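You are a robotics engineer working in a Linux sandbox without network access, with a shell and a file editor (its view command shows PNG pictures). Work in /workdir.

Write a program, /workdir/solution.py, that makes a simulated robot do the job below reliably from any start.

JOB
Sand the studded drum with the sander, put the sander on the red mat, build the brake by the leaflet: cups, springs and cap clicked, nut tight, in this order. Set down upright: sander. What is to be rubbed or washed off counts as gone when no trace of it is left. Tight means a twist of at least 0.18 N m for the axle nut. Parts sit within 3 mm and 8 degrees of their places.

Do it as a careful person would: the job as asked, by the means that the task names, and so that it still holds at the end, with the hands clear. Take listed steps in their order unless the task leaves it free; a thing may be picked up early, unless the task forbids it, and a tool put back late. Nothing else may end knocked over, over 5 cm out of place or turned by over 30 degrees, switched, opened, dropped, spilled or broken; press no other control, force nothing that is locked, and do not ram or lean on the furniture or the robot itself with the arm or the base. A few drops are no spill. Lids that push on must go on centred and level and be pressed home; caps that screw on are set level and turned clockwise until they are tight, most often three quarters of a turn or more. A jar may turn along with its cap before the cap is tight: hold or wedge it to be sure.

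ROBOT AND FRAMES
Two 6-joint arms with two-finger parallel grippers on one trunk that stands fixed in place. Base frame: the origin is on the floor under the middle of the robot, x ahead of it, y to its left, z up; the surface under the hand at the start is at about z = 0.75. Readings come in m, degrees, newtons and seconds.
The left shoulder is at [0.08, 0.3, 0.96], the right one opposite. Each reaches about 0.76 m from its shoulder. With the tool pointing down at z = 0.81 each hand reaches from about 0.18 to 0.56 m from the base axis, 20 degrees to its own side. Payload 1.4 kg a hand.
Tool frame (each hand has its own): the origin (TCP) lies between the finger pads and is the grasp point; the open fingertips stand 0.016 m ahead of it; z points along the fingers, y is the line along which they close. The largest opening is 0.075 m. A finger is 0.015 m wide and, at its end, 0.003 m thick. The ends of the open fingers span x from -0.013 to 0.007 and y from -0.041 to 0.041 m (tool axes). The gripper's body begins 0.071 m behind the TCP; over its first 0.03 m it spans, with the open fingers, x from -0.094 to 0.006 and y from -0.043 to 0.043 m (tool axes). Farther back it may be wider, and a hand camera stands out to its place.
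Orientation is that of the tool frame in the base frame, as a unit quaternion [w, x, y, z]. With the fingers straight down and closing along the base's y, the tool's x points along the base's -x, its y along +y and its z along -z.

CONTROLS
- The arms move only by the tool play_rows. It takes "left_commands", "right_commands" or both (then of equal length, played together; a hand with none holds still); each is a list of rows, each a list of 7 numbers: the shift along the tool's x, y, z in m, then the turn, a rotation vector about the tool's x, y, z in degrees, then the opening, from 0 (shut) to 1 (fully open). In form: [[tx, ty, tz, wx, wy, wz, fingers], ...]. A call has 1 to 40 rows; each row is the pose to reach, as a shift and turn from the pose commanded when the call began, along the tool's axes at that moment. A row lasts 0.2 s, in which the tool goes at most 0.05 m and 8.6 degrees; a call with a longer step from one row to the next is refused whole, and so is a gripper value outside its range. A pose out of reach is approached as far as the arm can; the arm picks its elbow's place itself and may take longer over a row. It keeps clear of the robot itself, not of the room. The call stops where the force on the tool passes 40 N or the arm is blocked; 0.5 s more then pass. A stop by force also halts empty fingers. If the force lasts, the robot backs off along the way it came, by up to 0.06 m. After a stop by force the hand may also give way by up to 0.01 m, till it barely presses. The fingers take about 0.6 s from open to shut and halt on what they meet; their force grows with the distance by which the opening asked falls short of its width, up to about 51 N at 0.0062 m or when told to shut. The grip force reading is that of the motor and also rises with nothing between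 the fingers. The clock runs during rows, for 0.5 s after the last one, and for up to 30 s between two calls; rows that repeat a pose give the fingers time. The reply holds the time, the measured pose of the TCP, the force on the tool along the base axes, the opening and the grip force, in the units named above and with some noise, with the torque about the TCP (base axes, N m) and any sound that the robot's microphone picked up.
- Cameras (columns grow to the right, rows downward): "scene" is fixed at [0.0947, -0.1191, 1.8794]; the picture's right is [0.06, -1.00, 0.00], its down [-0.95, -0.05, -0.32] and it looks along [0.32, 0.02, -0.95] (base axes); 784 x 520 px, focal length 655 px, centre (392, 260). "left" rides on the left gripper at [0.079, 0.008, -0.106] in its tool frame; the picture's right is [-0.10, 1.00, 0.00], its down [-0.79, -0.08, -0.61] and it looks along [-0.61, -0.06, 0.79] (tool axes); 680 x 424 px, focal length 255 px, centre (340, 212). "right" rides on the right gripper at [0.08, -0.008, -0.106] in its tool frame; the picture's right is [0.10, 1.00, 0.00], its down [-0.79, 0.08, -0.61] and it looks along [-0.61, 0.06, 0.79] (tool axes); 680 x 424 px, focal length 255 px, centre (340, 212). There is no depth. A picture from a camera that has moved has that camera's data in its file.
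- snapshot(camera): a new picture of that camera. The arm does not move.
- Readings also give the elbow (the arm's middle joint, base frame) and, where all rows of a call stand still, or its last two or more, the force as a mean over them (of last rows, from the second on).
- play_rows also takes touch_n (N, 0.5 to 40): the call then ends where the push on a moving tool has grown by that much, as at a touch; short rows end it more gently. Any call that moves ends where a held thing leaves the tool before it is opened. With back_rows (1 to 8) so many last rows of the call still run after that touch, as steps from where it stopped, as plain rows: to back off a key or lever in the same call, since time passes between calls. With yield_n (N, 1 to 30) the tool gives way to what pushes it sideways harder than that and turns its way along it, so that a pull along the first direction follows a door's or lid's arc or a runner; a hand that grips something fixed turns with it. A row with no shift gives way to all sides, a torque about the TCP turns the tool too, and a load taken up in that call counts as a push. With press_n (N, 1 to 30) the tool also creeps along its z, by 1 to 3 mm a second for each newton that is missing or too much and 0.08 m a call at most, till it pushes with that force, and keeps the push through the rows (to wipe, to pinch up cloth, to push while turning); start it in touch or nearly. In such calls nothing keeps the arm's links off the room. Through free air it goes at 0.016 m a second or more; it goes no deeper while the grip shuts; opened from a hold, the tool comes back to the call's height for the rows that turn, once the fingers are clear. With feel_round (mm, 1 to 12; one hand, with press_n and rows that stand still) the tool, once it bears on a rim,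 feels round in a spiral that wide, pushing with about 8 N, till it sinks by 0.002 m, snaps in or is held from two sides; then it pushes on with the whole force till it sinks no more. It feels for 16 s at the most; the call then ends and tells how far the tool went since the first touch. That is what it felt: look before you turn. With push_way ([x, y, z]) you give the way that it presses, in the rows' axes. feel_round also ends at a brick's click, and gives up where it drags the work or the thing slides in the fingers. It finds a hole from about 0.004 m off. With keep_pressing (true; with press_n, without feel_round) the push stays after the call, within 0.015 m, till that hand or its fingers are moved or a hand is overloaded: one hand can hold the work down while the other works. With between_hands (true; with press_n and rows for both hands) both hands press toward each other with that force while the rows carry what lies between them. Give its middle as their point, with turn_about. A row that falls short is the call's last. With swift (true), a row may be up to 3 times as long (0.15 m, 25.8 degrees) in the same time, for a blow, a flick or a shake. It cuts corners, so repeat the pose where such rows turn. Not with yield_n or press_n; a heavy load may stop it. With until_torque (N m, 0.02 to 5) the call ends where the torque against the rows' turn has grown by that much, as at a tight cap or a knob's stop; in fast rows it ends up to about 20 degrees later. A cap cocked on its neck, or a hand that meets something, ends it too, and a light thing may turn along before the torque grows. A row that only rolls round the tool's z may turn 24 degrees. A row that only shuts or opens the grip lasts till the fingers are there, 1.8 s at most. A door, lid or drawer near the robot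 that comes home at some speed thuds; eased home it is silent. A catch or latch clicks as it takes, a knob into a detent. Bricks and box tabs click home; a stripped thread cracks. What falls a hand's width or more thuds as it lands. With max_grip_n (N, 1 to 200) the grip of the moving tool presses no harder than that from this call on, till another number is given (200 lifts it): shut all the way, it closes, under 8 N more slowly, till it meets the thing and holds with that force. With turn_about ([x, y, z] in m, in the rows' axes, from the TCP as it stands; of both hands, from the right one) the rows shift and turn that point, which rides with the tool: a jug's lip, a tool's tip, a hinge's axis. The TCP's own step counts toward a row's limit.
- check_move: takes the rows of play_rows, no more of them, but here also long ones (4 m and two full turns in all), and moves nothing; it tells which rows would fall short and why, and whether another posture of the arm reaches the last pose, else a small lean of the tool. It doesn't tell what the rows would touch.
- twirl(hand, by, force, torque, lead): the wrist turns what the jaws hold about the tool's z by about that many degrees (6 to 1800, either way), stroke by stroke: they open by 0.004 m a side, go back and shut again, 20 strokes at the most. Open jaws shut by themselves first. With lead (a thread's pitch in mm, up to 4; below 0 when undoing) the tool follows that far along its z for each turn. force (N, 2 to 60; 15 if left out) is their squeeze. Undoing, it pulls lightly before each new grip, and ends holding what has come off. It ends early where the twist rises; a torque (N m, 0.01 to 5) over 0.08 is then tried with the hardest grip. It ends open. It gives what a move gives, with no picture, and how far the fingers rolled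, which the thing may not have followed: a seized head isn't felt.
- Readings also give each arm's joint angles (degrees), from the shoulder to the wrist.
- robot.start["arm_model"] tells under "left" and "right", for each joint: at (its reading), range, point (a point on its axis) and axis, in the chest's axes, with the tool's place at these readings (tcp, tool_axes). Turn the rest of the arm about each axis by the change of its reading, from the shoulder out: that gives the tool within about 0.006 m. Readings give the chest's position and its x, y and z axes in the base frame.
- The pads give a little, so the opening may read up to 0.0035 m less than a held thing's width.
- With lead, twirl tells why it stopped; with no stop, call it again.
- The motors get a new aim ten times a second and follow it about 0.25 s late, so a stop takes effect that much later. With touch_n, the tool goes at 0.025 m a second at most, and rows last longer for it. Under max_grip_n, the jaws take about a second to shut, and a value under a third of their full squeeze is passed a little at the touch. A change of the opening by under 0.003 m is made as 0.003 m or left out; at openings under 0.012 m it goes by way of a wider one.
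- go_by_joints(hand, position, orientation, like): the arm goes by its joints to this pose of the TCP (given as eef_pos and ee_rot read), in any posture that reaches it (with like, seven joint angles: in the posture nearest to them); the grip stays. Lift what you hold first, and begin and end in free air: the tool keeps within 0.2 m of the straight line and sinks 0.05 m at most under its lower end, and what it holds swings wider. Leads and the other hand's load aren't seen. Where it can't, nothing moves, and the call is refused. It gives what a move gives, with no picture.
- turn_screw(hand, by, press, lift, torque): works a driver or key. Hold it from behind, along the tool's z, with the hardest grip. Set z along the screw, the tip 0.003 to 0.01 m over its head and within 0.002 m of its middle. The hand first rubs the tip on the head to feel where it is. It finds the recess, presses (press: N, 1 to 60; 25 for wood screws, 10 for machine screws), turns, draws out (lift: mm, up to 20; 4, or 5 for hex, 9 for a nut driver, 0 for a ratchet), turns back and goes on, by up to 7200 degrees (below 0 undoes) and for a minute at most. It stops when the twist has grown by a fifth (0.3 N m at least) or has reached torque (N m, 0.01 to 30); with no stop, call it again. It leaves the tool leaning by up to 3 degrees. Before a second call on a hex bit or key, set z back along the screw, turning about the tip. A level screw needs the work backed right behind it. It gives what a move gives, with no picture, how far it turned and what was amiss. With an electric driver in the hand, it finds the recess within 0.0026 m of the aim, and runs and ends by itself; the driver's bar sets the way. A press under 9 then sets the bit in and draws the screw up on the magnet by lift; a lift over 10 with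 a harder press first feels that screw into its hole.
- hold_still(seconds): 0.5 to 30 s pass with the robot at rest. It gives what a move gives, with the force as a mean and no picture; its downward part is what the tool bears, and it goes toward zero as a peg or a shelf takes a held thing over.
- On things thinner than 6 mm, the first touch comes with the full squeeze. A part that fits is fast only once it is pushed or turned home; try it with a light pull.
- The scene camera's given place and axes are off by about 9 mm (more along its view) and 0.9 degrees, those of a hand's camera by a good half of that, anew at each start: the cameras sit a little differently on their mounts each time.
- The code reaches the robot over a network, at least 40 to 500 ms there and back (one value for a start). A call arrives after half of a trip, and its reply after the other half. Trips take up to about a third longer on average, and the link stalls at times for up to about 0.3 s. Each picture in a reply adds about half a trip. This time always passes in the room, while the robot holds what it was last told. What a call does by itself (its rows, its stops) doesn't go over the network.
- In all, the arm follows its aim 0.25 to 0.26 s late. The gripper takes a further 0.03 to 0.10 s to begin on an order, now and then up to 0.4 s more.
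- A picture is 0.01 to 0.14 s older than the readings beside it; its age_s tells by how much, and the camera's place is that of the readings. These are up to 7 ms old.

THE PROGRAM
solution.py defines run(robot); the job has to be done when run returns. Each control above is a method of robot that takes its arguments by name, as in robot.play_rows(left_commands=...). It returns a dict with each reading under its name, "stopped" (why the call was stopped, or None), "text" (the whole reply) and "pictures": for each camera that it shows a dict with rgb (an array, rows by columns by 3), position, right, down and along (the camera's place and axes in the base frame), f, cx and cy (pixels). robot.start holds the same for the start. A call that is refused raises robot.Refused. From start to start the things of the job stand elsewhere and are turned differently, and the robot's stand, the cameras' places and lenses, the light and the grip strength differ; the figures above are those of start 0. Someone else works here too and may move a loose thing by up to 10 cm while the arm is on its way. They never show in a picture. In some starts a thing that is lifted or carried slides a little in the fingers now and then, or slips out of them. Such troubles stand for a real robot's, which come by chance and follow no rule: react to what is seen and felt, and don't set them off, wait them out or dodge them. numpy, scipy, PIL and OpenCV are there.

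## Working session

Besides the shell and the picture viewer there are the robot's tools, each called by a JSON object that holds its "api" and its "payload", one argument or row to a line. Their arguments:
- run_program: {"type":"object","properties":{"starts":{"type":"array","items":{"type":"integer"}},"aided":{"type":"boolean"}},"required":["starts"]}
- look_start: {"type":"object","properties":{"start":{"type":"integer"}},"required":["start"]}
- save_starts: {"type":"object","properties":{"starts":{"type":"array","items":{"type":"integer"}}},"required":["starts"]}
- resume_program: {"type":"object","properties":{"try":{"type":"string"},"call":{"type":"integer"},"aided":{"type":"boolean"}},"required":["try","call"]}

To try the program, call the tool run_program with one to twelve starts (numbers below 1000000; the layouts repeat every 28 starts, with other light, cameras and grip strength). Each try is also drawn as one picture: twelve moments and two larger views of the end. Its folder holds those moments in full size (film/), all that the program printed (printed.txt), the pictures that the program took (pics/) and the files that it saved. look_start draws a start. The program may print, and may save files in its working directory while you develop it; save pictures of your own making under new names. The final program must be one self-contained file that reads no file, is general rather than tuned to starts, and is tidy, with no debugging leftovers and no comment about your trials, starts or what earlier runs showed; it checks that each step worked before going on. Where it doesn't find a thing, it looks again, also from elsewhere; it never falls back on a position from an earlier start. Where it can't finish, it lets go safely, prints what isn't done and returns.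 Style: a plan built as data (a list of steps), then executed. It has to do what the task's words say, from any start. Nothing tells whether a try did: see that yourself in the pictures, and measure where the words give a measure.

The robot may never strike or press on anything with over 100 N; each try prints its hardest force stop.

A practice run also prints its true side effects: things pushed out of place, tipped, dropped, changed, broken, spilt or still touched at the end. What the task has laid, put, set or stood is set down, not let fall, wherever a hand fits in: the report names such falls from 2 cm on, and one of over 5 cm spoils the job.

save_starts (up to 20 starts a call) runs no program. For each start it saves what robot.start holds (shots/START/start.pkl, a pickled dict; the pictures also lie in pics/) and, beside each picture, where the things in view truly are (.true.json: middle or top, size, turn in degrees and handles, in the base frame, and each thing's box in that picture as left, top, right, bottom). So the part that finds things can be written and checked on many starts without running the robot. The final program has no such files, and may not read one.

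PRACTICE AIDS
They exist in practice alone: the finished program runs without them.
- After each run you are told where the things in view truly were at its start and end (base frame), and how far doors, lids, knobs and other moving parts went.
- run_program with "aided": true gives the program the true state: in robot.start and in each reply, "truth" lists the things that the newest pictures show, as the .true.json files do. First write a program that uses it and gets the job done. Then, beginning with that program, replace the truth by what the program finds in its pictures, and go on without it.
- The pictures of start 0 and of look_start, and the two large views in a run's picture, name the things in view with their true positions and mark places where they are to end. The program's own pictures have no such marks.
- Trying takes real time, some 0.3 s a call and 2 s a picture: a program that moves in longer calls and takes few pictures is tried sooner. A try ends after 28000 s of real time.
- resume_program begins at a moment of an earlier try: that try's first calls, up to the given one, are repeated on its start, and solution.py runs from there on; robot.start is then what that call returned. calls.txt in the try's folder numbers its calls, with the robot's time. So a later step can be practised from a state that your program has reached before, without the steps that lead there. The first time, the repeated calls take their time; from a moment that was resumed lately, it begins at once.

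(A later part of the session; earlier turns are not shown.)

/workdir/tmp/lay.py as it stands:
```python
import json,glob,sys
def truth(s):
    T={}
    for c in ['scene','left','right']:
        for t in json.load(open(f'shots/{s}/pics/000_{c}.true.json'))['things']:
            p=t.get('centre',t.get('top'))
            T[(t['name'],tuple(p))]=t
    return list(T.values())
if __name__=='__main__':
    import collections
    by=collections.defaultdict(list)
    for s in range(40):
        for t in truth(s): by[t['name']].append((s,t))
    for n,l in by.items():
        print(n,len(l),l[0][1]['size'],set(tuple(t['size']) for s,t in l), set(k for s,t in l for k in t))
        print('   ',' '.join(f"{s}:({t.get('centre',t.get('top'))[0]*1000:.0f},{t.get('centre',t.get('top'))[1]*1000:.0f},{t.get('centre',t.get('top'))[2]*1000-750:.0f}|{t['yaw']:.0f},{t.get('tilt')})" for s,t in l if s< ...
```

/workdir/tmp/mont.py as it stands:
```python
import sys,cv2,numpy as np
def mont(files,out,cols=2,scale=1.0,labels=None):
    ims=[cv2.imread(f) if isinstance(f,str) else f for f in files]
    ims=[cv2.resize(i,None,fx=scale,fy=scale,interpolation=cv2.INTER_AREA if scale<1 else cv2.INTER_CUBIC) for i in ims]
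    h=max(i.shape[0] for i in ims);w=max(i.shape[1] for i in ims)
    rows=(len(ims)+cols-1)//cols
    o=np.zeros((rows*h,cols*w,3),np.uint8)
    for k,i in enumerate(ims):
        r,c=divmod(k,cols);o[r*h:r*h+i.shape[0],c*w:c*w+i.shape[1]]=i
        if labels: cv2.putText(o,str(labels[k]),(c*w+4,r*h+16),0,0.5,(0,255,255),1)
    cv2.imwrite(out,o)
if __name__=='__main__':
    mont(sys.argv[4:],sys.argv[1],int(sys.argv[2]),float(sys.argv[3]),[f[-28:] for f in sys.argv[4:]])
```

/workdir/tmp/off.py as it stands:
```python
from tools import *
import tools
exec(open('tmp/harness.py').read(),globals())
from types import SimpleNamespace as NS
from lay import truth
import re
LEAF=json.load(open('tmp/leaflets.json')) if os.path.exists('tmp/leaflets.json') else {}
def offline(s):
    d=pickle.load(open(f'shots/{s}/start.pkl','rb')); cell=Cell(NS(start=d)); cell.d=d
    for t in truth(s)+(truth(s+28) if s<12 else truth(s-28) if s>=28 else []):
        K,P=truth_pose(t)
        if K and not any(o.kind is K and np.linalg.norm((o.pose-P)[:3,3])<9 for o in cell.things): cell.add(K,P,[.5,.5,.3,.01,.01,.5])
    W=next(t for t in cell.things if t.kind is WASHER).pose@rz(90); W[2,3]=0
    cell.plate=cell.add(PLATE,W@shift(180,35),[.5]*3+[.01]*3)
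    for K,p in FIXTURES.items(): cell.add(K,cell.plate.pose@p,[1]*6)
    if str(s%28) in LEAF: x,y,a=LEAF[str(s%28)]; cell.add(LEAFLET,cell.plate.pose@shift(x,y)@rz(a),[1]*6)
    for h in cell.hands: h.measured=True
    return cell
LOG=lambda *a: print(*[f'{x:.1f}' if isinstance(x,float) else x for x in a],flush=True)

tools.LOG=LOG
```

```bash
cd /workdir; cat tmp/lg; for r in runs/069_*; do echo $r; grep -E "FAILED|END" $r/log.txt | cut -c1-170 | head -5; done; cat tmp/harness.py | head -120
```

```text
#!/bin/bash
# tmp/lg run_start from to [grep] [width]
cd /workdir; awk -v a=$2 -v b=$3 '{match($0,/^\[[0-9]+\]/); n=substr($0,2,RLENGTH-2)+0} n>=a && n<=b' runs/${1%_*}_start${1#*_}/log.txt | grep -v '   T' | grep -E "${4:-.}" | sed -E 's/\.0,/,/g; s/\.0\]/]/g; s/  */ /g; s/\[ /[/g; s/\. / /g; s/, /,/g; s/wheel //g' | cut -c1-${5:-150}
runs/069_start56
[426] FAILED click the near spring in the spring was out of reach and has been drawn nearer fit:2979 insert:2941 fetch:1755 tug:1706
[445] FAILED click the near spring in the spring was out of reach and has been drawn nearer fit:2979 insert:2941 fetch:1755 tug:1706
[1204] END ok
runs/069_start57
[337] FAILED set the wheel cylinder in its pocket the wheel cylinder does not go in fit:2979 insert:2943 run:1932 enter:1898
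[383] FAILED set the wheel cylinder in its pocket the wheel cylinder is not where it should be fit:2979 insert:2943 run:1932 enter:1885 approach:1861 travel:1415 move:142
[725] FAILED click the near spring in the spring was out of reach and has been drawn nearer fit:2979 insert:2941 fetch:1755 tug:1706
[743] FAILED click the near spring in the spring was out of reach and has been drawn nearer fit:2979 insert:2941 fetch:1755 tug:1706
[761] FAILED click the near spring in the spring is not where it should be fit:2979 insert:2941 fetch:1767 set_down:1733 travel:1415 move:1424 follow:969 play:913 check_h
runs/069_start59
[444] FAILED click the far spring in no good hold on the spring fit:2979 insert:2941 fetch:1768
[446] FAILED click the far spring in no good hold on the spring empty_hands:3080 put_aside:1776 fetch:1768
[448] FAILED click the far spring in no good hold on the spring empty_hands:3080 put_aside:1776 fetch:1768
[450] FAILED click the far spring in no good hold on the spring empty_hands:3080 put_aside:1776 fetch:1768
[452] FAILED click the far spring in no good hold on the spring empty_hands:3080 put_aside:1776 fetch:1768
runs/069_start62
[337] FAILED click the far spring in the spring is not where it should be fit:2979 insert:2941 fetch:1763 take:1711 grip:1682 close_on:1663 look:1658
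[376] FAILED click the far spring in the spring is not where it should be fit:2979 insert:2941 fetch:1767 set_down:1749
[551] FAILED slide the inner bearing down the spindle the bearing is not where it should be fit:2979 insert:2943 run:1940 withdraw:1946 go:978 follow:969 play:913 check_h
[581] FAILED slide the inner bearing down the spindle the bearing is not where it should be fit:2979 insert:2943 run:1932 enter:1885 approach:1861 travel:1415 move:1424 f
[632] FAILED slide the inner bearing down the spindle the bearing is not where it should be fit:2979 insert:2943 run:1932 enter:1885 approach:1861 travel:1415 move:1424 f
runs/069_start64
[401] FAILED click the near spring in the spring is not where it should be fit:2979 insert:2941 fetch:1763 take:1713 go:978 follow:969 play:913 check_hold:929
[419] FAILED click the near spring in the spring is not where it should be fit:2979 insert:2941 fetch:1763 take:1711 grip:1686
[719] FAILED lower the drum over the shoes the drum is not where it should be fit_drum:3005 settle:2271 step:2239
[1241] END ok
runs/069_start65
[217] FAILED set the wheel cylinder in its pocket the wheel cylinder sat askew fit:2980 check_seat:2934
[1172] END ok
runs/069_start67
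[211] FAILED lay the left shoe on its pins the left shoe is not where it should be fit:2979 insert:2941 fetch:1763 take:1713 go:978 follow:969 play:913 check_hold:929
[273] FAILED click the right cup on the cup is not where it should be fit:2979 insert:2941 fetch:1763 take:1711 grip:1682 close_on:1665 look:1658
[1070] FAILED click the cap on the cap is not where it should be fit:2979 insert:2941 fetch:1763 take:1713 go:978 follow:969 play:913 check_hold:929
[1240] FAILED click the cap on the cap does not go in fit:2979 insert:2943 run:1932 enter:1898
[1281] END ok
runs/069_start72
[164] FAILED set the wheel cylinder in its pocket the wheel cylinder was out of reach and has been drawn nearer fit:2979 insert:2941 fetch:1761 tug:1706
[294] FAILED click the right cup on the cup is not where it should be fit:2979 insert:2941 fetch:1763 take:1711 grip:1682 close_on:1665 look:1658
[413] FAILED click the far spring in the spring was out of reach and has been drawn nearer fit:2979 insert:2941 fetch:1755 tug:1706
[434] FAILED click the far spring in the spring was out of reach and has been drawn nearer fit:2979 insert:2941 fetch:1755 tug:1706
[452] FAILED click the far spring in the spring was out of reach and has been drawn nearer fit:2979 insert:2941 fetch:1755 tug:1706
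runs/069_start74
[362] FAILED click the right cup on the cup does not go home fit:2980 press_home:2975
[600] FAILED click the near spring in no good hold on the spring fit:2979 insert:2941 fetch:1768
[602] FAILED click the near spring in no good hold on the spring empty_hands:3080 put_aside:1776 fetch:1768
[604] FAILED click the near spring in no good hold on the spring empty_hands:3080 put_aside:1776 fetch:1768
[606] FAILED click the near spring in no good hold on the spring empty_hands:3080 put_aside:1776 fetch:1768
runs/069_start76
[354] FAILED click the left cup on the cup is not where it should be fit:2979 insert:2941 fetch:1763 take:1711 grip:1682 close_on:1665 look:1658
[955] FAILED press the outer bearing into the hub the bearing does not go home fit:2980 press_home:2975
[1023] FAILED press the outer bearing into the hub the bearing does not go home fit:2980 press_home:2975
[1087] FAILED press the outer bearing into the hub the bearing does not go home fit:2980 press_home:2975
[1151] FAILED press the outer bearing into the hub the bearing does not go home fit:2980 press_home:2975
runs/069_start79
[167] FAILED lay the right shoe on its pins the right shoe is not where it should be fit:2979 insert:2941 fetch:1763 take:1711 grip:1682 close_on:1663 look:1658
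[334] FAILED click the far spring in the spring is not where it should be fit:2979 insert:2941 fetch:1763 take:1711 grip:1686
[798] FAILED lay the washer on the washer is out of reach fit:2979 insert:2941 fetch:1761 tug:1695 best_hold:1552
[806] FAILED lay the washer on the washer is out of reach fit:2979 insert:2941 fetch:1761 tug:1695 best_hold:1552
[812] FAILED lay the washer on the washer is out of reach fit:2979 insert:2941 fetch:1761 tug:1695 best_hold:1552
runs/069_start94
[118] FAILED sand the drum the drum is not where it should be sand_drum:2885 rub:2057
[134] FAILED sand the drum there is no place where both hands can lift the drum sand_drum:2876 bring_drum_near:2984 lifting_place:2169
[136] FAILED sand the drum there is no place where both hands can lift the drum sand_drum:2876 bring_drum_near:2984 lifting_place:2169
[138] FAILED sand the drum there is no place where both hands can lift the drum sand_drum:2876 bring_drum_near:2984 lifting_place:2169
[140] FAILED sand the drum there is no place where both hands can lift the drum sand_drum:2876 bring_drum_near:2984 lifting_place:2169
from types import SimpleNamespace as NS
import pickle as _pk, time as _time, traceback as _tb
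np.set_printoptions(precision=2,suppress=True,linewidth=200)
class Rec:
    """logs all calls"""
    def __init__(s,robot):
        s._r=robot; s.start=robot.start; s.Refused=robot.Refused; s.f=open('calls.pkl','wb'); s.n=0; s.truth=robot.start.get('truth'); s.note('start',{},robot.start)
    def note(s,name,kw,r=None):
        if isinstance(r,dict) and r.get('pictures'):
            r=dict(r); r['pictures']={k:{**{a:b for a,b in v.items() if a!='rgb'},'png':cv2.imencode('.png',v['rgb'])[1]} for k,v in r['pictures'].items()}
        _pk.dump((name,kw,r),s.f); s.f.flush()
    def __getattr__(s,name):
        fn=getattr(s._r,name)
        def call(**kw):
            s.n+=1
            try: r=fn(**kw)
            except s.Refused as e: s.note(name,kw,str(e)); raise
            s.note(name,kw,r)
            if r.get('truth'): s.truth=r['truth']
            if r.get('heard'): LOG('HEARD',r['heard'])
            return r
        return call
TRUTH=True
_DBG=dict(n=0,robot=None,pics=True)
def LOG(*a):
    print(f"[{_DBG['robot'].n}]",*[f'{x:.1f}' if isinstance(x,float) else x.round(1) if isinstance(x,np.ndarray) else x for x in a],file=_DBG['log'],flush=True)
def DEBUG(cell,hand,pic,things,fit,good):
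    n=_DBG['robot'].n
    LOG('look',hand.side[0],*[f'{t.kind.name}:{s:.2f}/{c}' for t,s,c in zip(things,fit.scores,fit.counts)],f'f{min(fit.scores[-2:]):.2f} s{fit.surprise:.1f}','' if good else 'BAD')
    eye=inv(hand.camera(fit.mean)[0]); items=[(s.shape,eye@s.frame(fit.mean)[0]) for s in [t.sight for t in things]+hand.sights]
    faces=np.concatenate([apply(p,s.faces) for s,p in items]); px=[]
    for s,p in items[:len(things)]:
        P=apply(p,s.points[s.edges(inv(p)[:3,3])]); P=P[P[:,2]>10]; px.append(pic.project(P[~hidden(P,faces,2.5)]))
    if TRUTH: LOG('   T',*[(t['name'][:6],(np.array(t['centre'])*1000-BENCH).astype(int).tolist(),t['yaw'],t['tilt']) for t in _DBG['robot'].truth or [] if 'centre' in t and any(th.kind.name.split()[-1] in t['name'] and np.linalg.norm(np.array(t['centre'])*1000-BENCH-apply(th.pose,th.kind.middle))<30 for th in things if th.kind is not PLATE)])
    _DBG['robot'].note('overlay',dict(n=n,px=px,good=good,side=hand.side,names=[t.kind.name for t in things]))
def WHERE(): return ' '.join(f'{f.name}:{f.lineno}' for f in _tb.extract_tb(__import__('sys').exc_info()[2])[2:])
def TT(th):
    if not TRUTH: return ''
    c=apply(th.pose,th.kind.middle); L=[(np.linalg.norm(np.array(t['centre'])*1000-BENCH-c),t) for t in _DBG['robot'].truth or [] if 'centre' in t and th.kind.name.split()[-1] in t['name']]
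    if not L: return ''
    t=min(L,key=lambda a:a[0])[1]; return f"T{(np.array(t['centre'])*1000-BENCH).round().astype(int).tolist()}/{t['yaw']:.0f}/{t['tilt']}"
def start_dev(robot):
    robot=Rec(robot); _DBG['robot']=robot; _DBG['log']=open('log.txt','w'); return robot
def truth_pose(t):
    key='centre' if 'centre' in t else 'top'; p=np.array(t[key])*1000-BENCH; n=t['name']; T=shift(p[0],p[1],0)@rz(t['yaw'])
    if n=='relined shoe':
        T=shift(z=14)@T@rx(t['tilt'])@rz(90)@shift(.8,39,0)
        return (LEFT_SHOE,T@rx(180)) if t['tilt']>90 else (RIGHT_SHOE,T)
    if n=='return spring': return SPRING,(shift(z=16.2)@T if t['tilt']<30 else shift(z=5.3)@T@shift(y=-3.8)@rx(72))
    K={'hold-down cup':CUP,'wheel bearing':BEARING,'spacer tube':SPACER,'axle washer':WASHER,'axle nut':NUT,'dust cap':CAP,'sander':SANDER,'studded drum':DRUM,'wheel cylinder':CYLINDER,'red mat':MAT}.get(n)
    return K,(shift(z=12)@T if K is WASHER else T)
def save_state(cell,name):
    r=cell.robot
    for h in cell.hands+[cell.watcher]: h.robot=None
    cell.robot=None
    class P(_pk.Pickler):
        def persistent_id(s,o):
            if isinstance(o,Seat): return ('S',next(k for k,s in enumerate(PLAN) if s.seat is o))
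            if isinstance(o,Grasp):
                for k,v in list(globals().items()):
                    if isinstance(v,Kind) and k.isupper():
                        for i,g in enumerate(v.grasps):
                            if g is o: return ('G',k,i)
            if isinstance(o,Kind): return ('K',next(k for k,v in globals().items() if v is o and k.isupper()))
            if isinstance(o,type) and o.__name__ in globals() and globals()[o.__name__] is o and o.__module__==Kind.__module__: return ('K',o.__name__)
    with open(f'state_{r.n+_DBG["n"]}.pkl','wb') as f: P(f).dump(cell)
    cell.robot=r
    for h in cell.hands+[cell.watcher]: h.robot=r
    LOG('saved',name,r.n+_DBG['n'])
def load_state(robot,path):
    class U(_pk.Unpickler):
        def persistent_load(s,p): return PLAN[p[1]].seat if p[0]=='S' else globals()[p[1]].grasps[p[2]] if p[0]=='G' else globals()[p[1]]
    cell=U(open(path,'rb')).load(); cell.robot=robot
    if not hasattr(cell,'lost'): cell.lost=set()
    for h in cell.hands: h.shunned=getattr(h,"shunned",[]); h.measured=True
    if not hasattr(cell,'watcher'): cell.watcher=Watcher(NS(start=_pk.load(open('/workdir/shots/'+path.split('_start')[1].split('/')[0]+'/start.pkl','rb'))),cell.belief)
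    for h in cell.hands+[cell.watcher]: h.robot=robot
    return cell
def first(cell,K): return next(t for t in cell.things if t.kind is K and t.holder is None)
```

```bash
cd /workdir; grep -n saved runs/069_start76/log.txt | tail -4; tmp/lg 069_76 854 960 . 170 | grep -v moved | head -90
```

```text
473:[495] saved before 10 495
510:[537] saved before 11 537
541:[569] saved before 12 569
712:[854] saved before 13 854
[854] look r drum:0.53/325 f0.66 s2.6 
[854] sits [0.1 -0.1 0.2] 0.0 T[495,-80,91]/108/0
[854] saved before 13 854
[854] STEP 13 press the outer bearing into the hub t 1405.5 cpu 142.2
[854] route bearing 1.5 62 r22@[505 186 0]:0.4 r22@[493 -77 127]:1.1
[857] look r bearing:0.79/204 f0.82 s2.1 
[859] look r bearing:0.78/204 f0.82 s2.8 
[861] took bearing right off [0.2 -0.9 0.3 0.1 0.3 -0.1] opening 40.6 [-1.2 -1 0.5]
[863] look r bearing:0.61/177 f0.83 s1.2 
[863] route bearing 1.0 11 r1@[499 182 29]:0.0 r1@[493 -77 127]:1.0
[865] look r drum:0.56/315 bearing:0.58/177 f0.80 s5.2 
[869] look r drum:0.48/238 bearing:0.57/145 f0.79 s2.3 
[871] sink [-4 0.] 3.0 [-3 -0.2 5.8] [-0.2 -0.3 -0.2] [-0.6 -1.4 5.5] T[495,-80,140]/-2/4 
[873] look r drum:0.45/220 bearing:0.57/145 f0.79 s3.3 
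[878] sink [0 0.] 3.0 [0.5 -0.6 10.5] [0.3 -0.6 -0.3] [-0.9 -1.2 5.5] T[498,-79,146]/-1/6 
[879] sink [0 0.] 3.0 [1.1 0.5 9.8] [0.3 -0.6 -0 ] [-4.3 -2.5 4.4] T[498,-79,145]/-1/1 
[879] level 134.1 []
[882] sink [-1 -0.5] 3.0 [-0.2 0.6 9.9] [0.3 -0.5 0.2] [-1 0.6 4.9] T[497,-77,145]/-1/1 
[883] sink [-1 -0.5] 3.0 [0.1 0.6 9.5] [0.5 -0.6 -0 ] [-4.2 -2 7 ] T[497,-77,145]/-1/1 
[884] bear 10 [1 1.5 4.8] [0.9 -0.9 0.6]
[885] bear 18 [-0.4 0.5 3.5] [1.7 -1.4 0.6]
[886] bear 25 [-3.9 -2.9 3.6] [0.9 0.5 1.1]
[891] look r drum:0.57/208 bearing:0.68/170 f0.81 s3.0 
[891] sits [1 0.8 12.8] 0.1 T[498,-78,145]/-2/1
[891] sits [1 0.8 12.8] 0.1 T[498,-78,145]/-2/1
[891] choose 0.3 right 160.0
[893] look r drum:0.56/300 bearing:0.76/204 f0.81 s3.1 
[895] look r drum:0.52/299 bearing:0.72/195 f0.82 s4.1 
[899] on [-1.3 0.3 11.6]
[900] bear 10 [-4.8 -0.8 6.7] [-0.1 -0.2 -0.2]
[901] bear 18 [-7.1 -4.2 2 ] [-0.1 0.4 -0.3]
[902] bear 25 [5.1 1.8 4.6] [-0.2 0.4 0.7]
[903] bear 29 [0.5 0.8 3.3] [-0.6 0.4 0.4]
[904] bear 29 [0.8 -0.2 8.1] [-0.4 -0.1 -0.4]
[907] look r drum:0.58/307 bearing:0.78/204 f0.80 s4.3 
[907] sits [1.6 1.2 12.2] 0.2 T[498,-78,145]/-2/1
[907] sits [1.6 1.2 12.2] 0.2 T[498,-78,145]/-2/1
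[907] choose 0.3 right 160.0
[909] look r drum:0.53/302 bearing:0.75/204 f0.83 s3.3 
[911] look r drum:0.53/300 bearing:0.73/191 f0.83 s2.2 
[912] on [-2.3 0.2 11.9]
[913] bear 10 [2.6 2.2 3.1] [0.3 -0.6 0 ]
[914] bear 18 [3 0.3 4.8] [0.2 -0.3 -0.2]
[915] bear 25 [-0.9 -0.3 -0.6] [-1.5 -0.3 0.9]
[916] bear 29 [3.1 0.1 6.3] [-2.2 -0.4 -0.2]
[917] bear 29 [-5.6 -2.3 0.7] [-1.8 -0.4 -0.8]
[920] look r drum:0.56/305 bearing:0.77/204 f0.81 s4.1 
[920] sits [1.5 1.1 12.2] 0.2 T[498,-78,145]/-2/1
[920] sits [1.5 1.1 12.2] 0.2 T[498,-78,145]/-2/1
[920] choose 0.3 right 160.0
[922] look r drum:0.56/303 bearing:0.77/198 f0.82 s2.8 
[924] look r drum:0.54/300 bearing:0.73/184 f0.81 s1.9 
[931] on [-2.1 -0.1 11.7]
[932] bear 10 [1.7 1.2 7.9] [-0.3 0.1 -0.2]
[933] bear 18 [2.2 -0.2 5.5] [-0 -0.1 0.6]
[934] bear 25 [-0.3 1.4 5.4] [-0.2 -0.2 0.7]
[935] bear 29 [-1.7 -1.3 6.3] [0.1 -0.2 -0.2]
[936] bear 29 [-2.8 -0.7 1.9] [0 -0.5 0.6]
[939] look r drum:0.56/313 bearing:0.77/204 f0.81 s4.2 
[939] sits [1.9 1 11.8] 0.2 T[498,-78,145]/-1/1
[939] sits [1.9 1 11.8] 0.2 T[498,-78,145]/-1/1
[939] choose 0.3 right 160.0
[941] look r drum:0.56/301 bearing:0.77/200 f0.81 s2.7 
[943] look r drum:0.54/300 bearing:0.72/185 f0.82 s2.2 
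[947] on [-1.1 0.5 12.3]
[948] bear 10 [-4.2 -1.8 -0.5] [-0.1 0 0.1]
[949] bear 18 [-6 -2.2 2.3] [0.2 -0.1 -0.5]
[950] bear 25 [2.2 1.9 4.9] [0 -0.2 0.5]
[951] bear 29 [2.3 -0.1 7.2] [-0.1 0.2 -0.3]
[952] bear 29 [-6.2 -2.6 1.7] [-0.2 0.6 -0.6]
[955] look r drum:0.58/314 bearing:0.77/204 f0.80 s3.9 
[955] sits [2 0.8 11.7] 0.3 T[498,-78,145]/-1/1
[955] sits [2 0.8 11.7] 0.3 T[498,-78,145]/-1/1
[955] FAILED press the outer bearing into the hub the bearing does not go home fit:2980 press_home:2975
[958] look r drum:0.64/320 bearing:0.76/204 f0.81 s2.0 
[958] sits [2.2 1.1 11.4] 0.3 T[498,-78,145]/-1/1
[958] sits [2.2 1.1 11.4] 0.3 T[498,-78,145]/-1/1
[958] choose 0.3 right 160.0
[960] look r drum:0.55/303 bearing:0.77/204 f0.81 s3.0 
```

```bash
cd /workdir; grep -n saved runs/069_start62/log.txt | tail -2; tmp/lg 069_62 505 590 . 170 | grep -v moved | head -70
```

```text
472:[437] saved before 9 437
534:[513] saved before 10 513
[507] sink [0 0.] 3.0 [-0.3 0.4 1.1] [0.1 0.1 -0.1] [0.7 0.7 6.6] T[458,120,63]/90/0 
[508] HEARD snap
[508] bear 14 [-2 -1.7 5.6] [-0.7 -0.7 -1.4]
[513] roll 150 2.4 2.1 T[458,120,62]/90/0
[513] look r plate:0.50/416 spring:0.80/141 f0.69 s3.9 
[513] saved before 10 513
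[513] STEP 10 slide the inner bearing down the spindle t 969.6 cpu 158.3
[513] route bearing -0.2 1 r9@[358 151 0]:-0.1 r9@[493 119 71]:-0.1
[515] look r bearing:0.76/204 f0.78 s1.3 
[517] look r bearing:0.71/204 f0.74 s1.2 
[519] took bearing right off [-1 0.7 0.1 -0.1 -0.3 -0.1] opening 41.0 [-1.1 0.4 1.5]
[521] look r bearing:0.47/175 f0.80 s1.7 
[521] route bearing -0.1 1 r1@[358 148 32]:0.0 r1@[493 119 71]:-0.1
[523] look r plate:0.63/203 bearing:0.54/174 f0.74 s1.8 
[529] look r plate:0.61/241 bearing:0.54/139 f0.73 s2.4 
[534] sink [0 0.] 3.0 [-1.1 0.7 63.6] [0.3 -0.1 0.1] [0.3 -1.5 6.3] T[495,119,141]/108/8 
[535] sink [0 0.] 3.0 [-0.3 -0.5 62.2] [0.1 0 -0.1] [-1.6 -2.2 5.5] T[495,119,140]/108/8 
[536] sink [-0.2 -0.3] 3.0 [-0.3 0.2 62 ] [0.2 -0.1 -0.1] [-4.6 -4 9.7] T[495,119,140]/108/8 
[537] sink [-0.2 0.1] 6.0 [-0.7 0.6 61.5] [0.2 -0.2 0.1] [-4.8 -5.5 9.4] T[495,119,140]/108/8 
[538] sink [-0.4 0.4] 9.0 [-0.6 0.4 61.3] [0.4 -0.3 -0.1] [-4.4 -5 9.4] T[495,119,139]/108/8 
[539] sink [-0.3 0.2] 12.0 [-0.1 -0.3 60.9] [0.4 -0.3 -0.1] [-7.1 -5.7 10.2] T[495,119,139]/108/8 
[540] sink [-0.1 -0.2] 15.0 [-0.7 0.3 60.7] [0.6 -0.1 0.3] [-6.3 -5.5 8 ] T[495,120,139]/108/7 
[541] sink [-0.4 0.2] 18.0 [-0.5 0.5 60.5] [0.9 -0.7 0.1] [-5.1 -6.4 9.9] T[495,120,139]/108/7 
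[542] sink [-0.3 0.3] 21.0 [-0.3 0.7 59.5] [-0.4 0.2 -0.2] [-5.6 -6.1 9.2] T[495,120,137]/108/5 
[543] sink [-0.2 0.4] 24.0 [-0.2 -0.1 56.1] [0.1 0 0.2] [-7.5 -5.8 6.5] T[495,120,135]/109/4 
[544] sink [-0.1 -0.1] 27.0 [-0.4 1.3 54 ] [1 -0.9 0.2] [-9.3 -8.8 5.8] T[495,120,132]/109/3 stopped in row 6 (right hand): the arm w
[545] sink [-0.2 0.8] 30.0 [-1.7 1.4 49.8] [0.6 -0.8 0.1] [-11 -11.1 6.8] T[495,120,129]/109/2 stopped in row 5 (right hand): the arm w
[546] sink [-1 0.8] 33.0 [-1.9 0.4 37.5] [0.1 -0.4 0.1] [-9.8 -10 4.8] T[495,120,116]/110/2 stopped in row 5 (right hand): the arm w
[547] sink [-1.1 0.2] 33.0 [-3.4 -1.3 28.1] [0.5 -0.9 0.1] [-13.1 -12.2 7.1] T[495,120,108]/111/2 stopped in row 5 (right hand): the arm w
[548] sink [-2 -0.8] 33.0 [-5.4 -2.9 10.7] [-0.3 0.1 0 ] [-10.9 -11.8 6.8] T[495,120,91]/112/2 stopped in row 5 (right hand): the arm w
[549] sink [-3.2 -1.8] 33.0 [-8 -4.5 7.7] [0.8 -1.1 0.1] [-17.6 -17.4 11.7] T[495,120,90]/112/2 stopped in row 5 (right hand): the arm w
[551] FAILED slide the inner bearing down the spindle the bearing is not where it should be fit:2979 insert:2943 run:1940 withdraw:1946 go:978 follow:969 play:913 check_h
[557] look r plate:0.57/399 f0.80 s1.4 
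[560] look l plate:0.58/384 f0.82 s2.1 
[562] look s plate:0.63/582 f0.63 s0.6 
[562] again 0 bearing False 0.56 [325.3 -281.8 6.1]
[562] perched False 1.02 [529.9 82.6 54.6 11.2 15.6 0.6]
[564] look l plate:0.56/351 f0.80 s2.7 
[567] look r plate:0.00/0 f0.80 s0.5 
[569] look s plate:0.63/583 f0.63 s0.7 
[569] again 1 bearing False 0.51 [201.3 -126.2 6.1]
[569] perched False 1.65 [490.5 118.6 87.1 1 3.6 3.1]
[569] route bearing 0.1 13 l7@[490 119 87]:-0.1 l7@[493 119 71]:0.2
[571] look l bearing:0.74/145 f0.82 s0.8 
[573] look l bearing:0.74/145 f0.81 s3.1 
[578] took bearing left off [1 -0.2 -0.4 -0.3 -0.1 0.2] opening 40.6 [2.1 0.8 -0.2]
[580] look l bearing:0.72/138 f0.73 s3.0 
[580] route bearing -0.0 1 l1@[491 120 87]:0.0 l1@[493 119 71]:-0.0
[580] NARROW -8.9 [0.4 14.4]
[581] FAILED slide the inner bearing down the spindle the bearing is not where it should be fit:2979 insert:2943 run:1932 enter:1885 approach:1861 travel:1415 move:1424 f
[587] look l plate:0.51/413 f0.82 s1.0 
[589] look l plate:0.55/448 f0.78 s1.8 
```

```bash
cd /workdir; cat src/e_belief.py; cat tmp/redo.py
```

```text
# ---------------------------------------------------------------------------------------------
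# Belief: one Gaussian over the arms' errors and the things' poses, sharpened by every picture.
# A frame is a function of the unknowns; it gives a pose and that pose's motion for each unknown.
# ---------------------------------------------------------------------------------------------


class Belief:
    def __init__(self):
        self.mean, self.cov, self.blocks = np.zeros(0), np.zeros((0, 0)), {}

    def reset(self, key, sigma, mean=0.0):
        """Forgets a block of unknowns, or makes a new one."""
        if key not in self.blocks:
            self.blocks[key] = slice(len(self.mean), len(self.mean) + len(sigma))
            self.mean, self.cov = np.pad(self.mean, (0, len(sigma))), np.pad(self.cov, (0, len(sigma)))
        self.fade(key, np.zeros(len(sigma)), sigma)
        self.mean[self.blocks[key]] = mean

    def fade(self, key, kept, sigma):
        """Keeps a share of each unknown of a block and adds fresh doubt."""
        block = self.blocks[key]
        self.mean[block] *= kept
        self.cov[block] *= np.reshape(kept, (-1, 1))
        self.cov[:, block] *= kept
        self.cov[block, block] += np.diag(np.square(sigma))

    def tell(self, slopes, miss, sigma):
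        """Takes in that a linear function of the unknowns is larger than thought by miss, give or take sigma."""
        linked = self.cov @ slopes
        gain = linked / (slopes @ linked + sigma ** 2)
        self.mean, self.cov = self.mean + gain * miss, self.cov - np.outer(gain, linked)

    def stepped(self, x, key, pose, pivot, outer=None):
        """The frame at a pose within an outer one, moved by a block's step along and about a pivot's axes."""
        block = self.blocks[key]
        parent, motion = outer(x) if outer else (np.eye(4), np.zeros((6, len(x))))
        motion[:, block] += adjoint(parent @ pivot @ shift(*x[block][:3]))
        return parent @ pivot @ step_pose(x[block]) @ inv(pivot) @ pose, motion

    def slid(self, picture, camera, sight, reach):
        """The unknowns, changed so that a sight lies where its whole outline fits best, within a reach in pixels."""
        (pose,), chain = self.relative(self.mean, camera, [sight])
        outline = Outline(picture, sight.shape, pose)
        slopes = outline.slopes(pose) @ chain
        offsets = outline.across @ outline.slide(reach)[0]
        return self.mean + self.cov @ np.linalg.solve(slopes.T @ slopes @ self.cov + 30 * np.eye(len(self.mean)), slopes.T @ offsets)

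    def fit(self, picture, camera, sights, hiders=NO_FACES, reach=0, spreads=SPREADS, lead=0.0):
        """The belief as it would be after laying the sights on the picture; the search begins a lead from the mean."""
        x = self.slid(picture, camera, sights[0], reach) if reach else self.mean + lead
        size = 7 * len(sights)
        doubt = np.diag(np.concatenate([sight.doubt for sight in sights]) ** 2)
        extra = np.zeros(size)
        for spread in spreads:
            poses, chain = self.relative(x, camera, sights)
            faces = [apply(pose, sight.shape.faces) for sight, pose in zip(sights, poses)]
            fixed = apply(inv(camera(self.mean)[0]), hiders)
            outlines = [Outline(picture, sight.shape, pose, np.concatenate([fixed] + faces[:k] + faces[k + 1:]))
                        .search(2 * spread + 1) for k, (sight, pose) in enumerate(zip(sights, poses))]
            prior = chain @ self.cov @ chain.T + doubt
            origin = chain @ (x - self.mean)
            all_slopes = [outline.slopes(pose) for outline, pose in zip(outlines, poses)]
            for _ in range(4):
                steps = chain @ (x - self.mean) + extra
                weight, pull, scores = np.zeros((size, size)), np.zeros(size), []
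                for k, (outline, slopes) in enumerate(zip(outlines, all_slopes)):
                    block = slice(7 * k, 7 * k + 7)
                    gaps = slopes @ (steps - origin)[block]
                    targets, weights = outline.targets(gaps, spread)
                    scores.append(weights.sum() / max(len(gaps), 1))
                    weights = weights / (1 + spread) ** 2 * 2
                    weight[block, block] = slopes.T @ (slopes * weights[:, None])
                    pull[block] = slopes.T @ (weights * (targets - gaps))
                gain = np.linalg.inv(np.eye(size) + weight @ prior)
                drive = gain @ (pull + weight @ steps)
                x, extra = self.mean + self.cov @ chain.T @ drive, doubt @ drive
        linked = self.cov @ chain.T
        cov = self.cov - linked @ gain @ weight @ linked.T
        return Fit(x, (cov + cov.T) / 2, scores, [len(outline.index) for outline in outlines],
                   float(np.sqrt(drive @ prior @ drive)))

    @staticmethod
    def relative(x, camera, sights):
        eye, eye_motion = camera(x)
        poses, chain = [], np.zeros((len(sights), 7, len(x)))
        for k, sight in enumerate(sights):
            pose, motion = sight.frame(x)
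            poses.append(inv(eye) @ pose)
            chain[k, :6] = adjoint(inv(pose)) @ (motion - eye_motion)
        return poses, chain.reshape(-1, len(x))

    def accept(self, fit):
        self.mean, self.cov = fit.mean, fit.cov


@dataclass
class Fit:
    mean: np.ndarray
    cov: np.ndarray
    scores: list      # for each sight, the share of its edge samples that met an edge
    counts: list      # for each sight, the number of its edge samples in view
    surprise: float   # how far the unknowns moved, in standard deviations


@dataclass
class Sight:
    """A shape that rides on a frame."""
    shape: Shape
    frame: object

    @property
    def doubt(self):
        """The error of the model itself, as a step and as a swell of the outline in pixels."""
        reach = np.ptp(self.shape.points, axis=0).max() / 2
        return np.r_[[0.12] * 3, [np.degrees(0.12 / reach)] * 3, 0.25]


class Thing:
    """A thing of some kind; it stands on the bench or rides on a holder (a hand or another thing)."""

    def __init__(self, belief, kind, pose, sigma):
        self.belief, self.kind = belief, kind
        self.put(pose, sigma)

    def put(self, pose, sigma, holder=None, pivot=None):
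        """Starts afresh from a pose within the holder, with doubts along and about a pivot's axes."""
        self.base, self.holder = pose, holder
        self.pivot = shift(*apply(pose, self.kind.middle)) if pivot is None else pivot
        self.belief.reset(self, sigma)

    def loosen(self, sigma):
        self.belief.fade(self, np.ones(6), sigma)

    def frame(self, x):
        return self.belief.stepped(x, self, self.base, self.pivot, self.holder and self.holder.frame)

    @property
    def pose(self):
        return self.frame(self.belief.mean)[0]

    @property
    def sight(self):
        return Sight(self.kind.shape, self.frame)


from off import *
import tools
def pic_at(run,n):
    k=0
    for name,kw,r in calls(run):
        if name not in('overlay','start'): k+=1
        if k==n and name=='snapshot': return Picture(unpack(next(iter(r['pictures'].values()))))
import off
def state(run,n): return off.load_state(None,f'/workdir/runs/{run}/state_{n}.pkl')
def view(cell,h,pic,things,zoom=6,margin=15):
    eye=inv(h.eye); return overlay(pic,[(t.kind.shape,eye@t.pose) for t in things]+[(s.shape,eye@s.frame(cell.belief.mean)[0]) for s in h.sights],zoom,margin=margin)
def dbg(cell,hand,pic,things,fit,good): print('look',*[f'{t.kind.name}:{s:.2f}/{c}' for t,s,c in zip(things,fit.scores,fit.counts)],f's{fit.surprise:.1f}',good)
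tools.DEBUG=dbg
```

```bash
cd /workdir; cat > tmp/hs.py <<'E'
import re,glob,collections,numpy as np,sys
S=collections.defaultdict(list)
for f in sorted(glob.glob('runs/06[789]_*/log.txt')):
    L=[l for l in open(f) if '   T' not in l and 'moved' not in l]
    for i,l in enumerate(L):
        if ' took ' in l and i+2<len(L):
            m=re.match(r'\[(\d+)\] look . ([a-z ]+):([\d.]+)/(\d+) .*',L[i+1])
            if m: S[m[2]].append((float(m[3]),f.split('/')[1],m[1]))
for k,v in S.items():
    a=np.array([x[0] for x in v]); print(k,len(a),np.percentile(a,[0,10,25,50,90]).round(2),[x for x in sorted(v)[:5]])
E
python tmp/hs.py
```

```text
sander 43 [0.62 0.68 0.7  0.72 0.75] [(0.62, '069_start59', '86'), (0.65, '069_start64', '81'), (0.66, '069_start65', '78'), (0.67, '068_start51', '107'), (0.68, '067_start38', '82')]
wheel cylinder 47 [0.51 0.54 0.6  0.67 0.76] [(0.51, '068_start48', '150'), (0.53, '068_start49', '469'), (0.53, '068_start70', '200'), (0.54, '067_start43', '179'), (0.54, '068_start49', '224')]
right shoe 24 [0.42 0.51 0.56 0.6  0.63] [(0.42, '068_start48', '188'), (0.49, '067_start38', '462'), (0.51, '069_start76', '221'), (0.52, '069_start59', '250'), (0.54, '067_start30', '197')]
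left shoe 23 [0.59 0.62 0.64 0.67 0.68] [(0.59, '067_start43', '229'), (0.61, '067_start30', '221'), (0.62, '069_start59', '284'), (0.62, '069_start62', '205'), (0.64, '068_start48', '211')]
cup 76 [0.55 0.61 0.64 0.67 0.76] [(0.55, '067_start32', '360'), (0.59, '067_start33', '289'), (0.59, '069_start72', '373'), (0.59, '069_start74', '295'), (0.6, '067_start30', '249')]
spring 93 [0.55 0.7  0.72 0.76 0.8 ] [(0.55, '069_start74', '574'), (0.58, '068_start51', '411'), (0.59, '069_start64', '344'), (0.61, '069_start67', '430'), (0.62, '067_start30', '435')]
bearing 46 [0.46 0.58 0.7  0.73 0.8 ] [(0.46, '067_start33', '827'), (0.47, '069_start62', '521'), (0.56, '067_start43', '481'), (0.56, '068_start51', '753'), (0.56, '069_start56', '884')]
spacer 20 [0.61 0.7  0.73 0.74 0.83] [(0.61, '068_start48', '468'), (0.67, '067_start30', '848'), (0.7, '068_start51', '495'), (0.71, '067_start40', '501'), (0.73, '067_start43', '521')]
washer 12 [0.5  0.65 0.7  0.77 0.78] [(0.5, '069_start57', '1287'), (0.65, '067_start33', '905'), (0.68, '067_start43', '862'), (0.71, '069_start56', '937'), (0.76, '068_start68', '958')]
nut 16 [0.55 0.56 0.57 0.6  0.7 ] [(0.55, '069_start56', '588'), (0.56, '067_start38', '1109'), (0.56, '069_start65', '933'), (0.57, '068_start48', '498'), (0.57, '068_start68', '982')]
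cap 12 [0.32 0.4  0.44 0.56 0.65] [(0.32, '067_start32', '1234'), (0.4, '069_start67', '1091'), (0.43, '069_start56', '1189'), (0.44, '069_start64', '1225'), (0.47, '068_start49', '1416')]
```

```bash
cd /workdir; cat > tmp/hs2.py <<'E'
import re,glob,collections,numpy as np,sys
S=collections.defaultdict(list)
for f in sorted(glob.glob('runs/%s_*/log.txt'%sys.argv[1])):
    last=None
    L=list(open(f))
    for i,l in enumerate(L):
        m=re.match(r'\[(\d+)\] look . (?:plate|drum):\S+ ([a-z ]+):([\d.]+)/(\d+) ',l)
        if m:
            t=re.findall(r"\], (-?[\d.]+), (-?[\d.]+)\)",L[i+1]) if i+1<len(L) else []
            last=(m[2],float(m[3]),m[1],t)
        if ' sink ' in l and last:
            if last[3]: S[last[0]].append((last[1],int(float(last[3][-1][1])),f.split('/')[1][1:3]+'_'+f.split('/')[1][9:],last[2]))
            last=None
for k,v in S.items():
    t=np.array([x[1] for x in v]); print(k,len(v),np.percentile(t,[50,75,90,100]),[x for x in sorted(v,key=lambda x:-x[1])[:8]])
E
python tmp/hs2.py '06[789]'
```

```text
wheel cylinder 49 [ 2.  3.  6. 12.] [(0.72, 12, '67_35', '188'), (0.64, 11, '69_65', '181'), (0.64, 8, '69_57', '312'), (0.62, 7, '69_57', '284'), (0.61, 6, '69_57', '235'), (0.65, 6, '69_57', '260'), (0.63, 5, '68_48', '156'), (0.66, 5, '69_65', '237')]
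right shoe 23 [1. 1. 1. 1.] [(0.66, 1, '67_32', '314'), (0.63, 1, '67_38', '468'), (0.59, 1, '67_40', '223'), (0.61, 1, '67_43', '214'), (0.62, 1, '68_49', '508'), (0.6, 1, '68_51', '210'), (0.64, 1, '68_68', '205'), (0.62, 1, '68_70', '234')]
left shoe 23 [179. 180. 180. 180.] [(0.59, 180, '67_43', '236'), (0.62, 180, '68_51', '233'), (0.64, 180, '68_68', '228'), (0.61, 180, '69_59', '289'), (0.61, 180, '69_62', '210'), (0.62, 180, '69_64', '237'), (0.63, 180, '69_67', '238'), (0.63, 180, '69_76', '256')]
cup 50 [2. 2. 3. 6.] [(0.62, 6, '69_74', '473'), (0.66, 5, '69_67', '354'), (0.66, 5, '69_74', '497'), (0.63, 3, '67_30', '318'), (0.0, 3, '67_43', '259'), (0.0, 3, '67_43', '267'), (0.8, 3, '68_48', '276'), (0.74, 3, '68_70', '289')]
spring 42 [1.   1.75 2.   8.  ] [(0.66, 8, '68_51', '416'), (0.71, 3, '67_40', '394'), (0.81, 2, '67_35', '634'), (0.82, 2, '67_40', '452'), (0.8, 2, '67_43', '461'), (0.78, 2, '68_49', '788'), (0.75, 2, '68_68', '419'), (0.8, 2, '68_70', '515')]
bearing 55 [1.  2.5 5.6 9. ] [(0.45, 9, '67_33', '834'), (0.83, 8, '67_35', '694'), (0.57, 8, '69_76', '869'), (0.46, 6, '67_33', '839'), (0.44, 6, '67_35', '729'), (0.56, 6, '69_65', '815'), (0.54, 5, '69_62', '529'), (0.59, 5, '69_65', '820')]
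spacer 20 [1. 1. 2. 9.] [(0.76, 9, '69_64', '568'), (0.74, 2, '67_33', '546'), (0.73, 2, '67_43', '527'), (0.75, 2, '69_67', '521'), (0.78, 1, '67_35', '786'), (0.77, 1, '67_38', '771'), (0.77, 1, '67_40', '545'), (0.76, 1, '68_49', '859')]
washer 12 [1.  1.  1.9 4. ] [(0.47, 4, '69_57', '1292'), (0.6, 2, '68_49', '1166'), (0.65, 1, '67_32', '987'), (0.64, 1, '67_33', '912'), (0.61, 1, '67_43', '868'), (0.72, 1, '68_68', '963'), (0.67, 1, '68_70', '950'), (0.67, 1, '69_64', '978')]
nut 12 [2. 3. 3. 3.] [(0.64, 3, '67_32', '1009'), (0.59, 3, '67_33', '941'), (0.56, 3, '68_49', '1194'), (0.57, 3, '68_68', '988'), (0.61, 3, '69_56', '964'), (0.61, 2, '67_43', '900'), (0.64, 2, '68_70', '974'), (0.63, 2, '69_65', '938')]
cap 16 [1.   6.25 7.   8.  ] [(0.31, 8, '69_67', '1115'), (0.35, 7, '69_67', '1160'), (0.3, 7, '69_67', '1186'), (0.32, 7, '69_67', '1214'), (0.3, 6, '69_67', '1137'), (0.46, 4, '67_32', '1240'), (0.54, 2, '67_33', '1183'), (0.42, 1, '68_49', '1424')]
```

```bash
cd /workdir; cat tmp/off.py; cat tmp/tools.py | head -60; cat tmp/run17.py; cat tmp/b; cat tmp/e
```

```text
from tools import *
import tools
exec(open('tmp/harness.py').read(),globals())
from types import SimpleNamespace as NS
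from lay import truth
import re
LEAF=json.load(open('tmp/leaflets.json')) if os.path.exists('tmp/leaflets.json') else {}
def offline(s):
    d=pickle.load(open(f'shots/{s}/start.pkl','rb')); cell=Cell(NS(start=d)); cell.d=d
    for t in truth(s)+(truth(s+28) if s<12 else truth(s-28) if s>=28 else []):
        K,P=truth_pose(t)
        if K and not any(o.kind is K and np.linalg.norm((o.pose-P)[:3,3])<9 for o in cell.things): cell.add(K,P,[.5,.5,.3,.01,.01,.5])
    W=next(t for t in cell.things if t.kind is WASHER).pose@rz(90); W[2,3]=0
    cell.plate=cell.add(PLATE,W@shift(180,35),[.5]*3+[.01]*3)
    for K,p in FIXTURES.items(): cell.add(K,cell.plate.pose@p,[1]*6)
    if str(s%28) in LEAF: x,y,a=LEAF[str(s%28)]; cell.add(LEAFLET,cell.plate.pose@shift(x,y)@rz(a),[1]*6)
    for h in cell.hands: h.measured=True
    return cell
LOG=lambda *a: print(*[f'{x:.1f}' if isinstance(x,float) else x for x in a],flush=True)

tools.LOG=LOG
import sys,json,glob,pickle,os,time
import numpy as np,cv2
sys.path.insert(0,'/workdir/tmp')
from mont import mont
np.set_printoptions(precision=2,suppress=True,linewidth=200)
G={}
for f in sorted(glob.glob('/workdir/src/[a-z]_*.py')): exec(compile(open(f).read(),f,'exec'),globals())
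def load(f):
    c=json.load(open(f.replace('.png','.json'))); c['rgb']=cv2.imread(f)[...,::-1]; p=Picture(c); p.file=f; return p
def overlay(pic,items,zoom=3,crop=None,flip=True,margin=20,col=None,vis=True):
    """items: list of (shape,pose in camera)"""
    faces=[apply(p,s.faces) for s,p in items]
    px=[]
    for k,(s,p) in enumerate(items):
        i=s.edges(inv(p)[:3,3]); P=apply(p,s.points[i]); P=P[P[:,2]>10]
        if vis: P=P[~hidden(P,np.concatenate(faces),2.5)]
        px.append(pic.project(P))
    if crop is None:
        a=px[0] if len(px[0]) else np.array([[340,212.]]); crop=[*(np.maximum(a.min(0)-margin,0)).astype(int),*np.minimum(a.max(0)+margin,pic.size).astype(int)]
    x0,y0,x1,y1=crop
    if x1<=x0+2 or y1<=y0+2: x0,y0,x1,y1=0,0,*pic.size
    im=cv2.resize(pic.rgb[y0:y1,x0:x1,::-1],None,fx=zoom,fy=zoom,interpolation=cv2.INTER_CUBIC)
    cols=[(0,255,0),(255,0,255),(255,255,0),(0,200,255),(255,100,0)]
    for k,a in enumerate(px):
        for q in a: cv2.circle(im,tuple((((q-[x0,y0]+0.5)*zoom-0.5)*16).round().astype(int).tolist()),10 if zoom<5 else 16,cols[k%5],-1,cv2.LINE_AA,4)
    return np.ascontiguousarray(im[::-1,::-1]) if flip else im
def finger_blind(pic,side):
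    g=cv2.GaussianBlur(pic.rgb,(0,0),1).astype(int)
    m=np.zeros(g.shape[:2],np.uint8)
    for poly in ([[270,175],[282,200],[280,424],[100,424],[110,310]],[[412,165],[398,190],[400,424],[580,424],[580,300]]):
        poly=np.array(poly)
        if side=='right': poly[:,0]=679-poly[:,0]
        cv2.fillPoly(m,[poly],1)
    m[310:]=1
    pic.blind=m
def read_pose(r,side):
    q=r[side+'_ee_rot']; T=np.eye(4); T[:3,:3]=Rotation.from_quat([*q[1:],q[0]]).as_matrix(); T[:3,3]=np.array(r[side+'_eef_pos'])*1000-BENCH; return T
def snaps(run,tag=None):
    L=pickle.load(open(f'runs/{run}/log.pkl','rb')); out=[]; last=L[0]['r']
    for l in L:
        if l['kind']=='snap':
            p=Picture(l['pic']); p.side=l['side']; p.tag=l['tag']; p.r=last; p.l=l
            if tag is None or l['tag']==tag: out.append(p)
        else: last=l['r']
    return out
def show(p,crop=None,zoom=1,flip=True,gamma=1):
    im=p.rgb[...,::-1]
    if crop is not None: im=im[crop[1]:crop[3],crop[0]:crop[2]]
    if gamma!=1: im=(255*(im/255.)**gamma).astype(np.uint8)
    if flip: im=im[::-1,::-1]
    return cv2.resize(im,None,fx=zoom,fy=zoom,interpolation=cv2.INTER_CUBIC)
def calls(run):
    out=[]
    with open(glob.glob(f'/workdir/runs/{run}*/calls.pkl')[0] if '_' not in run else f'/workdir/runs/{run}/calls.pkl','rb') as f:
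        while True:
            try: c=pickle.load(f)
            except Exception: break
            out.append(c)
    return out
def unpack(v): return {**v,'rgb':cv2.imdecode(v['png'],1)}
def check_found(cell,T):
    o=[]
    for th in cell.things:
        c=[(np.linalg.norm(apply(th.pose,K.middle)-apply(q,K.middle)),min(np.linalg.norm(pose_step(inv(th.pose@u)@q)[3:]) for u in K.turns)) for K,q in map(truth_pose,T) if K is th.kind]
        if c: d,a=min(c); o.append(f'{d:.0f}' if d<12 and a<15 else f'{th.kind.name}!{d:.0f}/{a:.0f}')
    W=truth_pose(next(t for t in T if t['name']=='axle washer'))[1]@rz(90)@shift(180,35,-12)
    LOG('CHECK',pose_step(inv(W)@cell.plate.pose)[[0,1,5]],*o)
def run(robot):
    import glob
    robot=start_dev(robot); T=list(robot.truth or []); V0=View.__init__
    def wrapped(f):
        def g(s): p=f(s); T.extend(robot.truth or []); return p
        return g
    Hand.snapshot=wrapped(Hand.snapshot); Watcher.snapshot=wrapped(Watcher.snapshot)
    def vi(s,p,eye,hiders,doubt=.5): V0(s,p,eye,hiders,doubt); robot.note('view',dict(eye=eye,hiders=hiders.astype(np.float32),doubt=doubt))
    View.__init__=vi
    if robot.start['clock']>0:
        def gap(c):
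            r=max((h.reply for h in c.hands),key=lambda r:r['clock']); return sum(np.abs(np.subtract(r[k],robot.start[k])).sum() for k in ('left_eef_pos','right_eef_pos'))+abs(r['clock']-robot.start['clock'])/300
        cell,n=min(((load_state(robot,glob.glob(f'/workdir/runs/{a}*/state_{n}.pkl')[0]),n) for a,n in RESUME),key=lambda c:gap(c[0])); _DBG['n']=n; LOG('resumed',n,f'{gap(cell):.3f}')
    else: cell=Cell(robot); cell.step=0
    try:
        for k in range(cell.step,UPTO+1):
            LOG('STEP',k,PLAN[k].words,'t',cell.hands[0].reply['clock'] if hasattr(cell.hands[0],'reply') else 0,'cpu',_time.process_time())
            carry_out(cell,PLAN[k]); cell.step=k+1; save_state(cell,f'before {k+1}')
            if k==0 and T: check_found(cell,T)
        cell.park_all(); LOG('END ok')
    except Failed as e: LOG('END failed',k,e)
    except Exception: LOG('END crash',_tb.format_exc()[-900:])
#!/bin/bash
# tmp/b upto [run n]...
cd /workdir; U=$1; shift; R=""; while [ -n "$2" ]; do R="$R('$1',$2),"; shift; shift; done; echo "UPTO=$U; RESUME=[$R]" > tmp/par.py; tmp/build.sh tmp/run17.py tmp/par.py; python tmp/final.py tmp/fin.py; python tmp/lint.py tmp/fin.py
#!/bin/bash
cd /workdir; export OMP_NUM_THREADS=1; (echo "import sys; sys.path.insert(0,'/workdir/tmp')"; echo "from ed import *"; cat) | python -
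```

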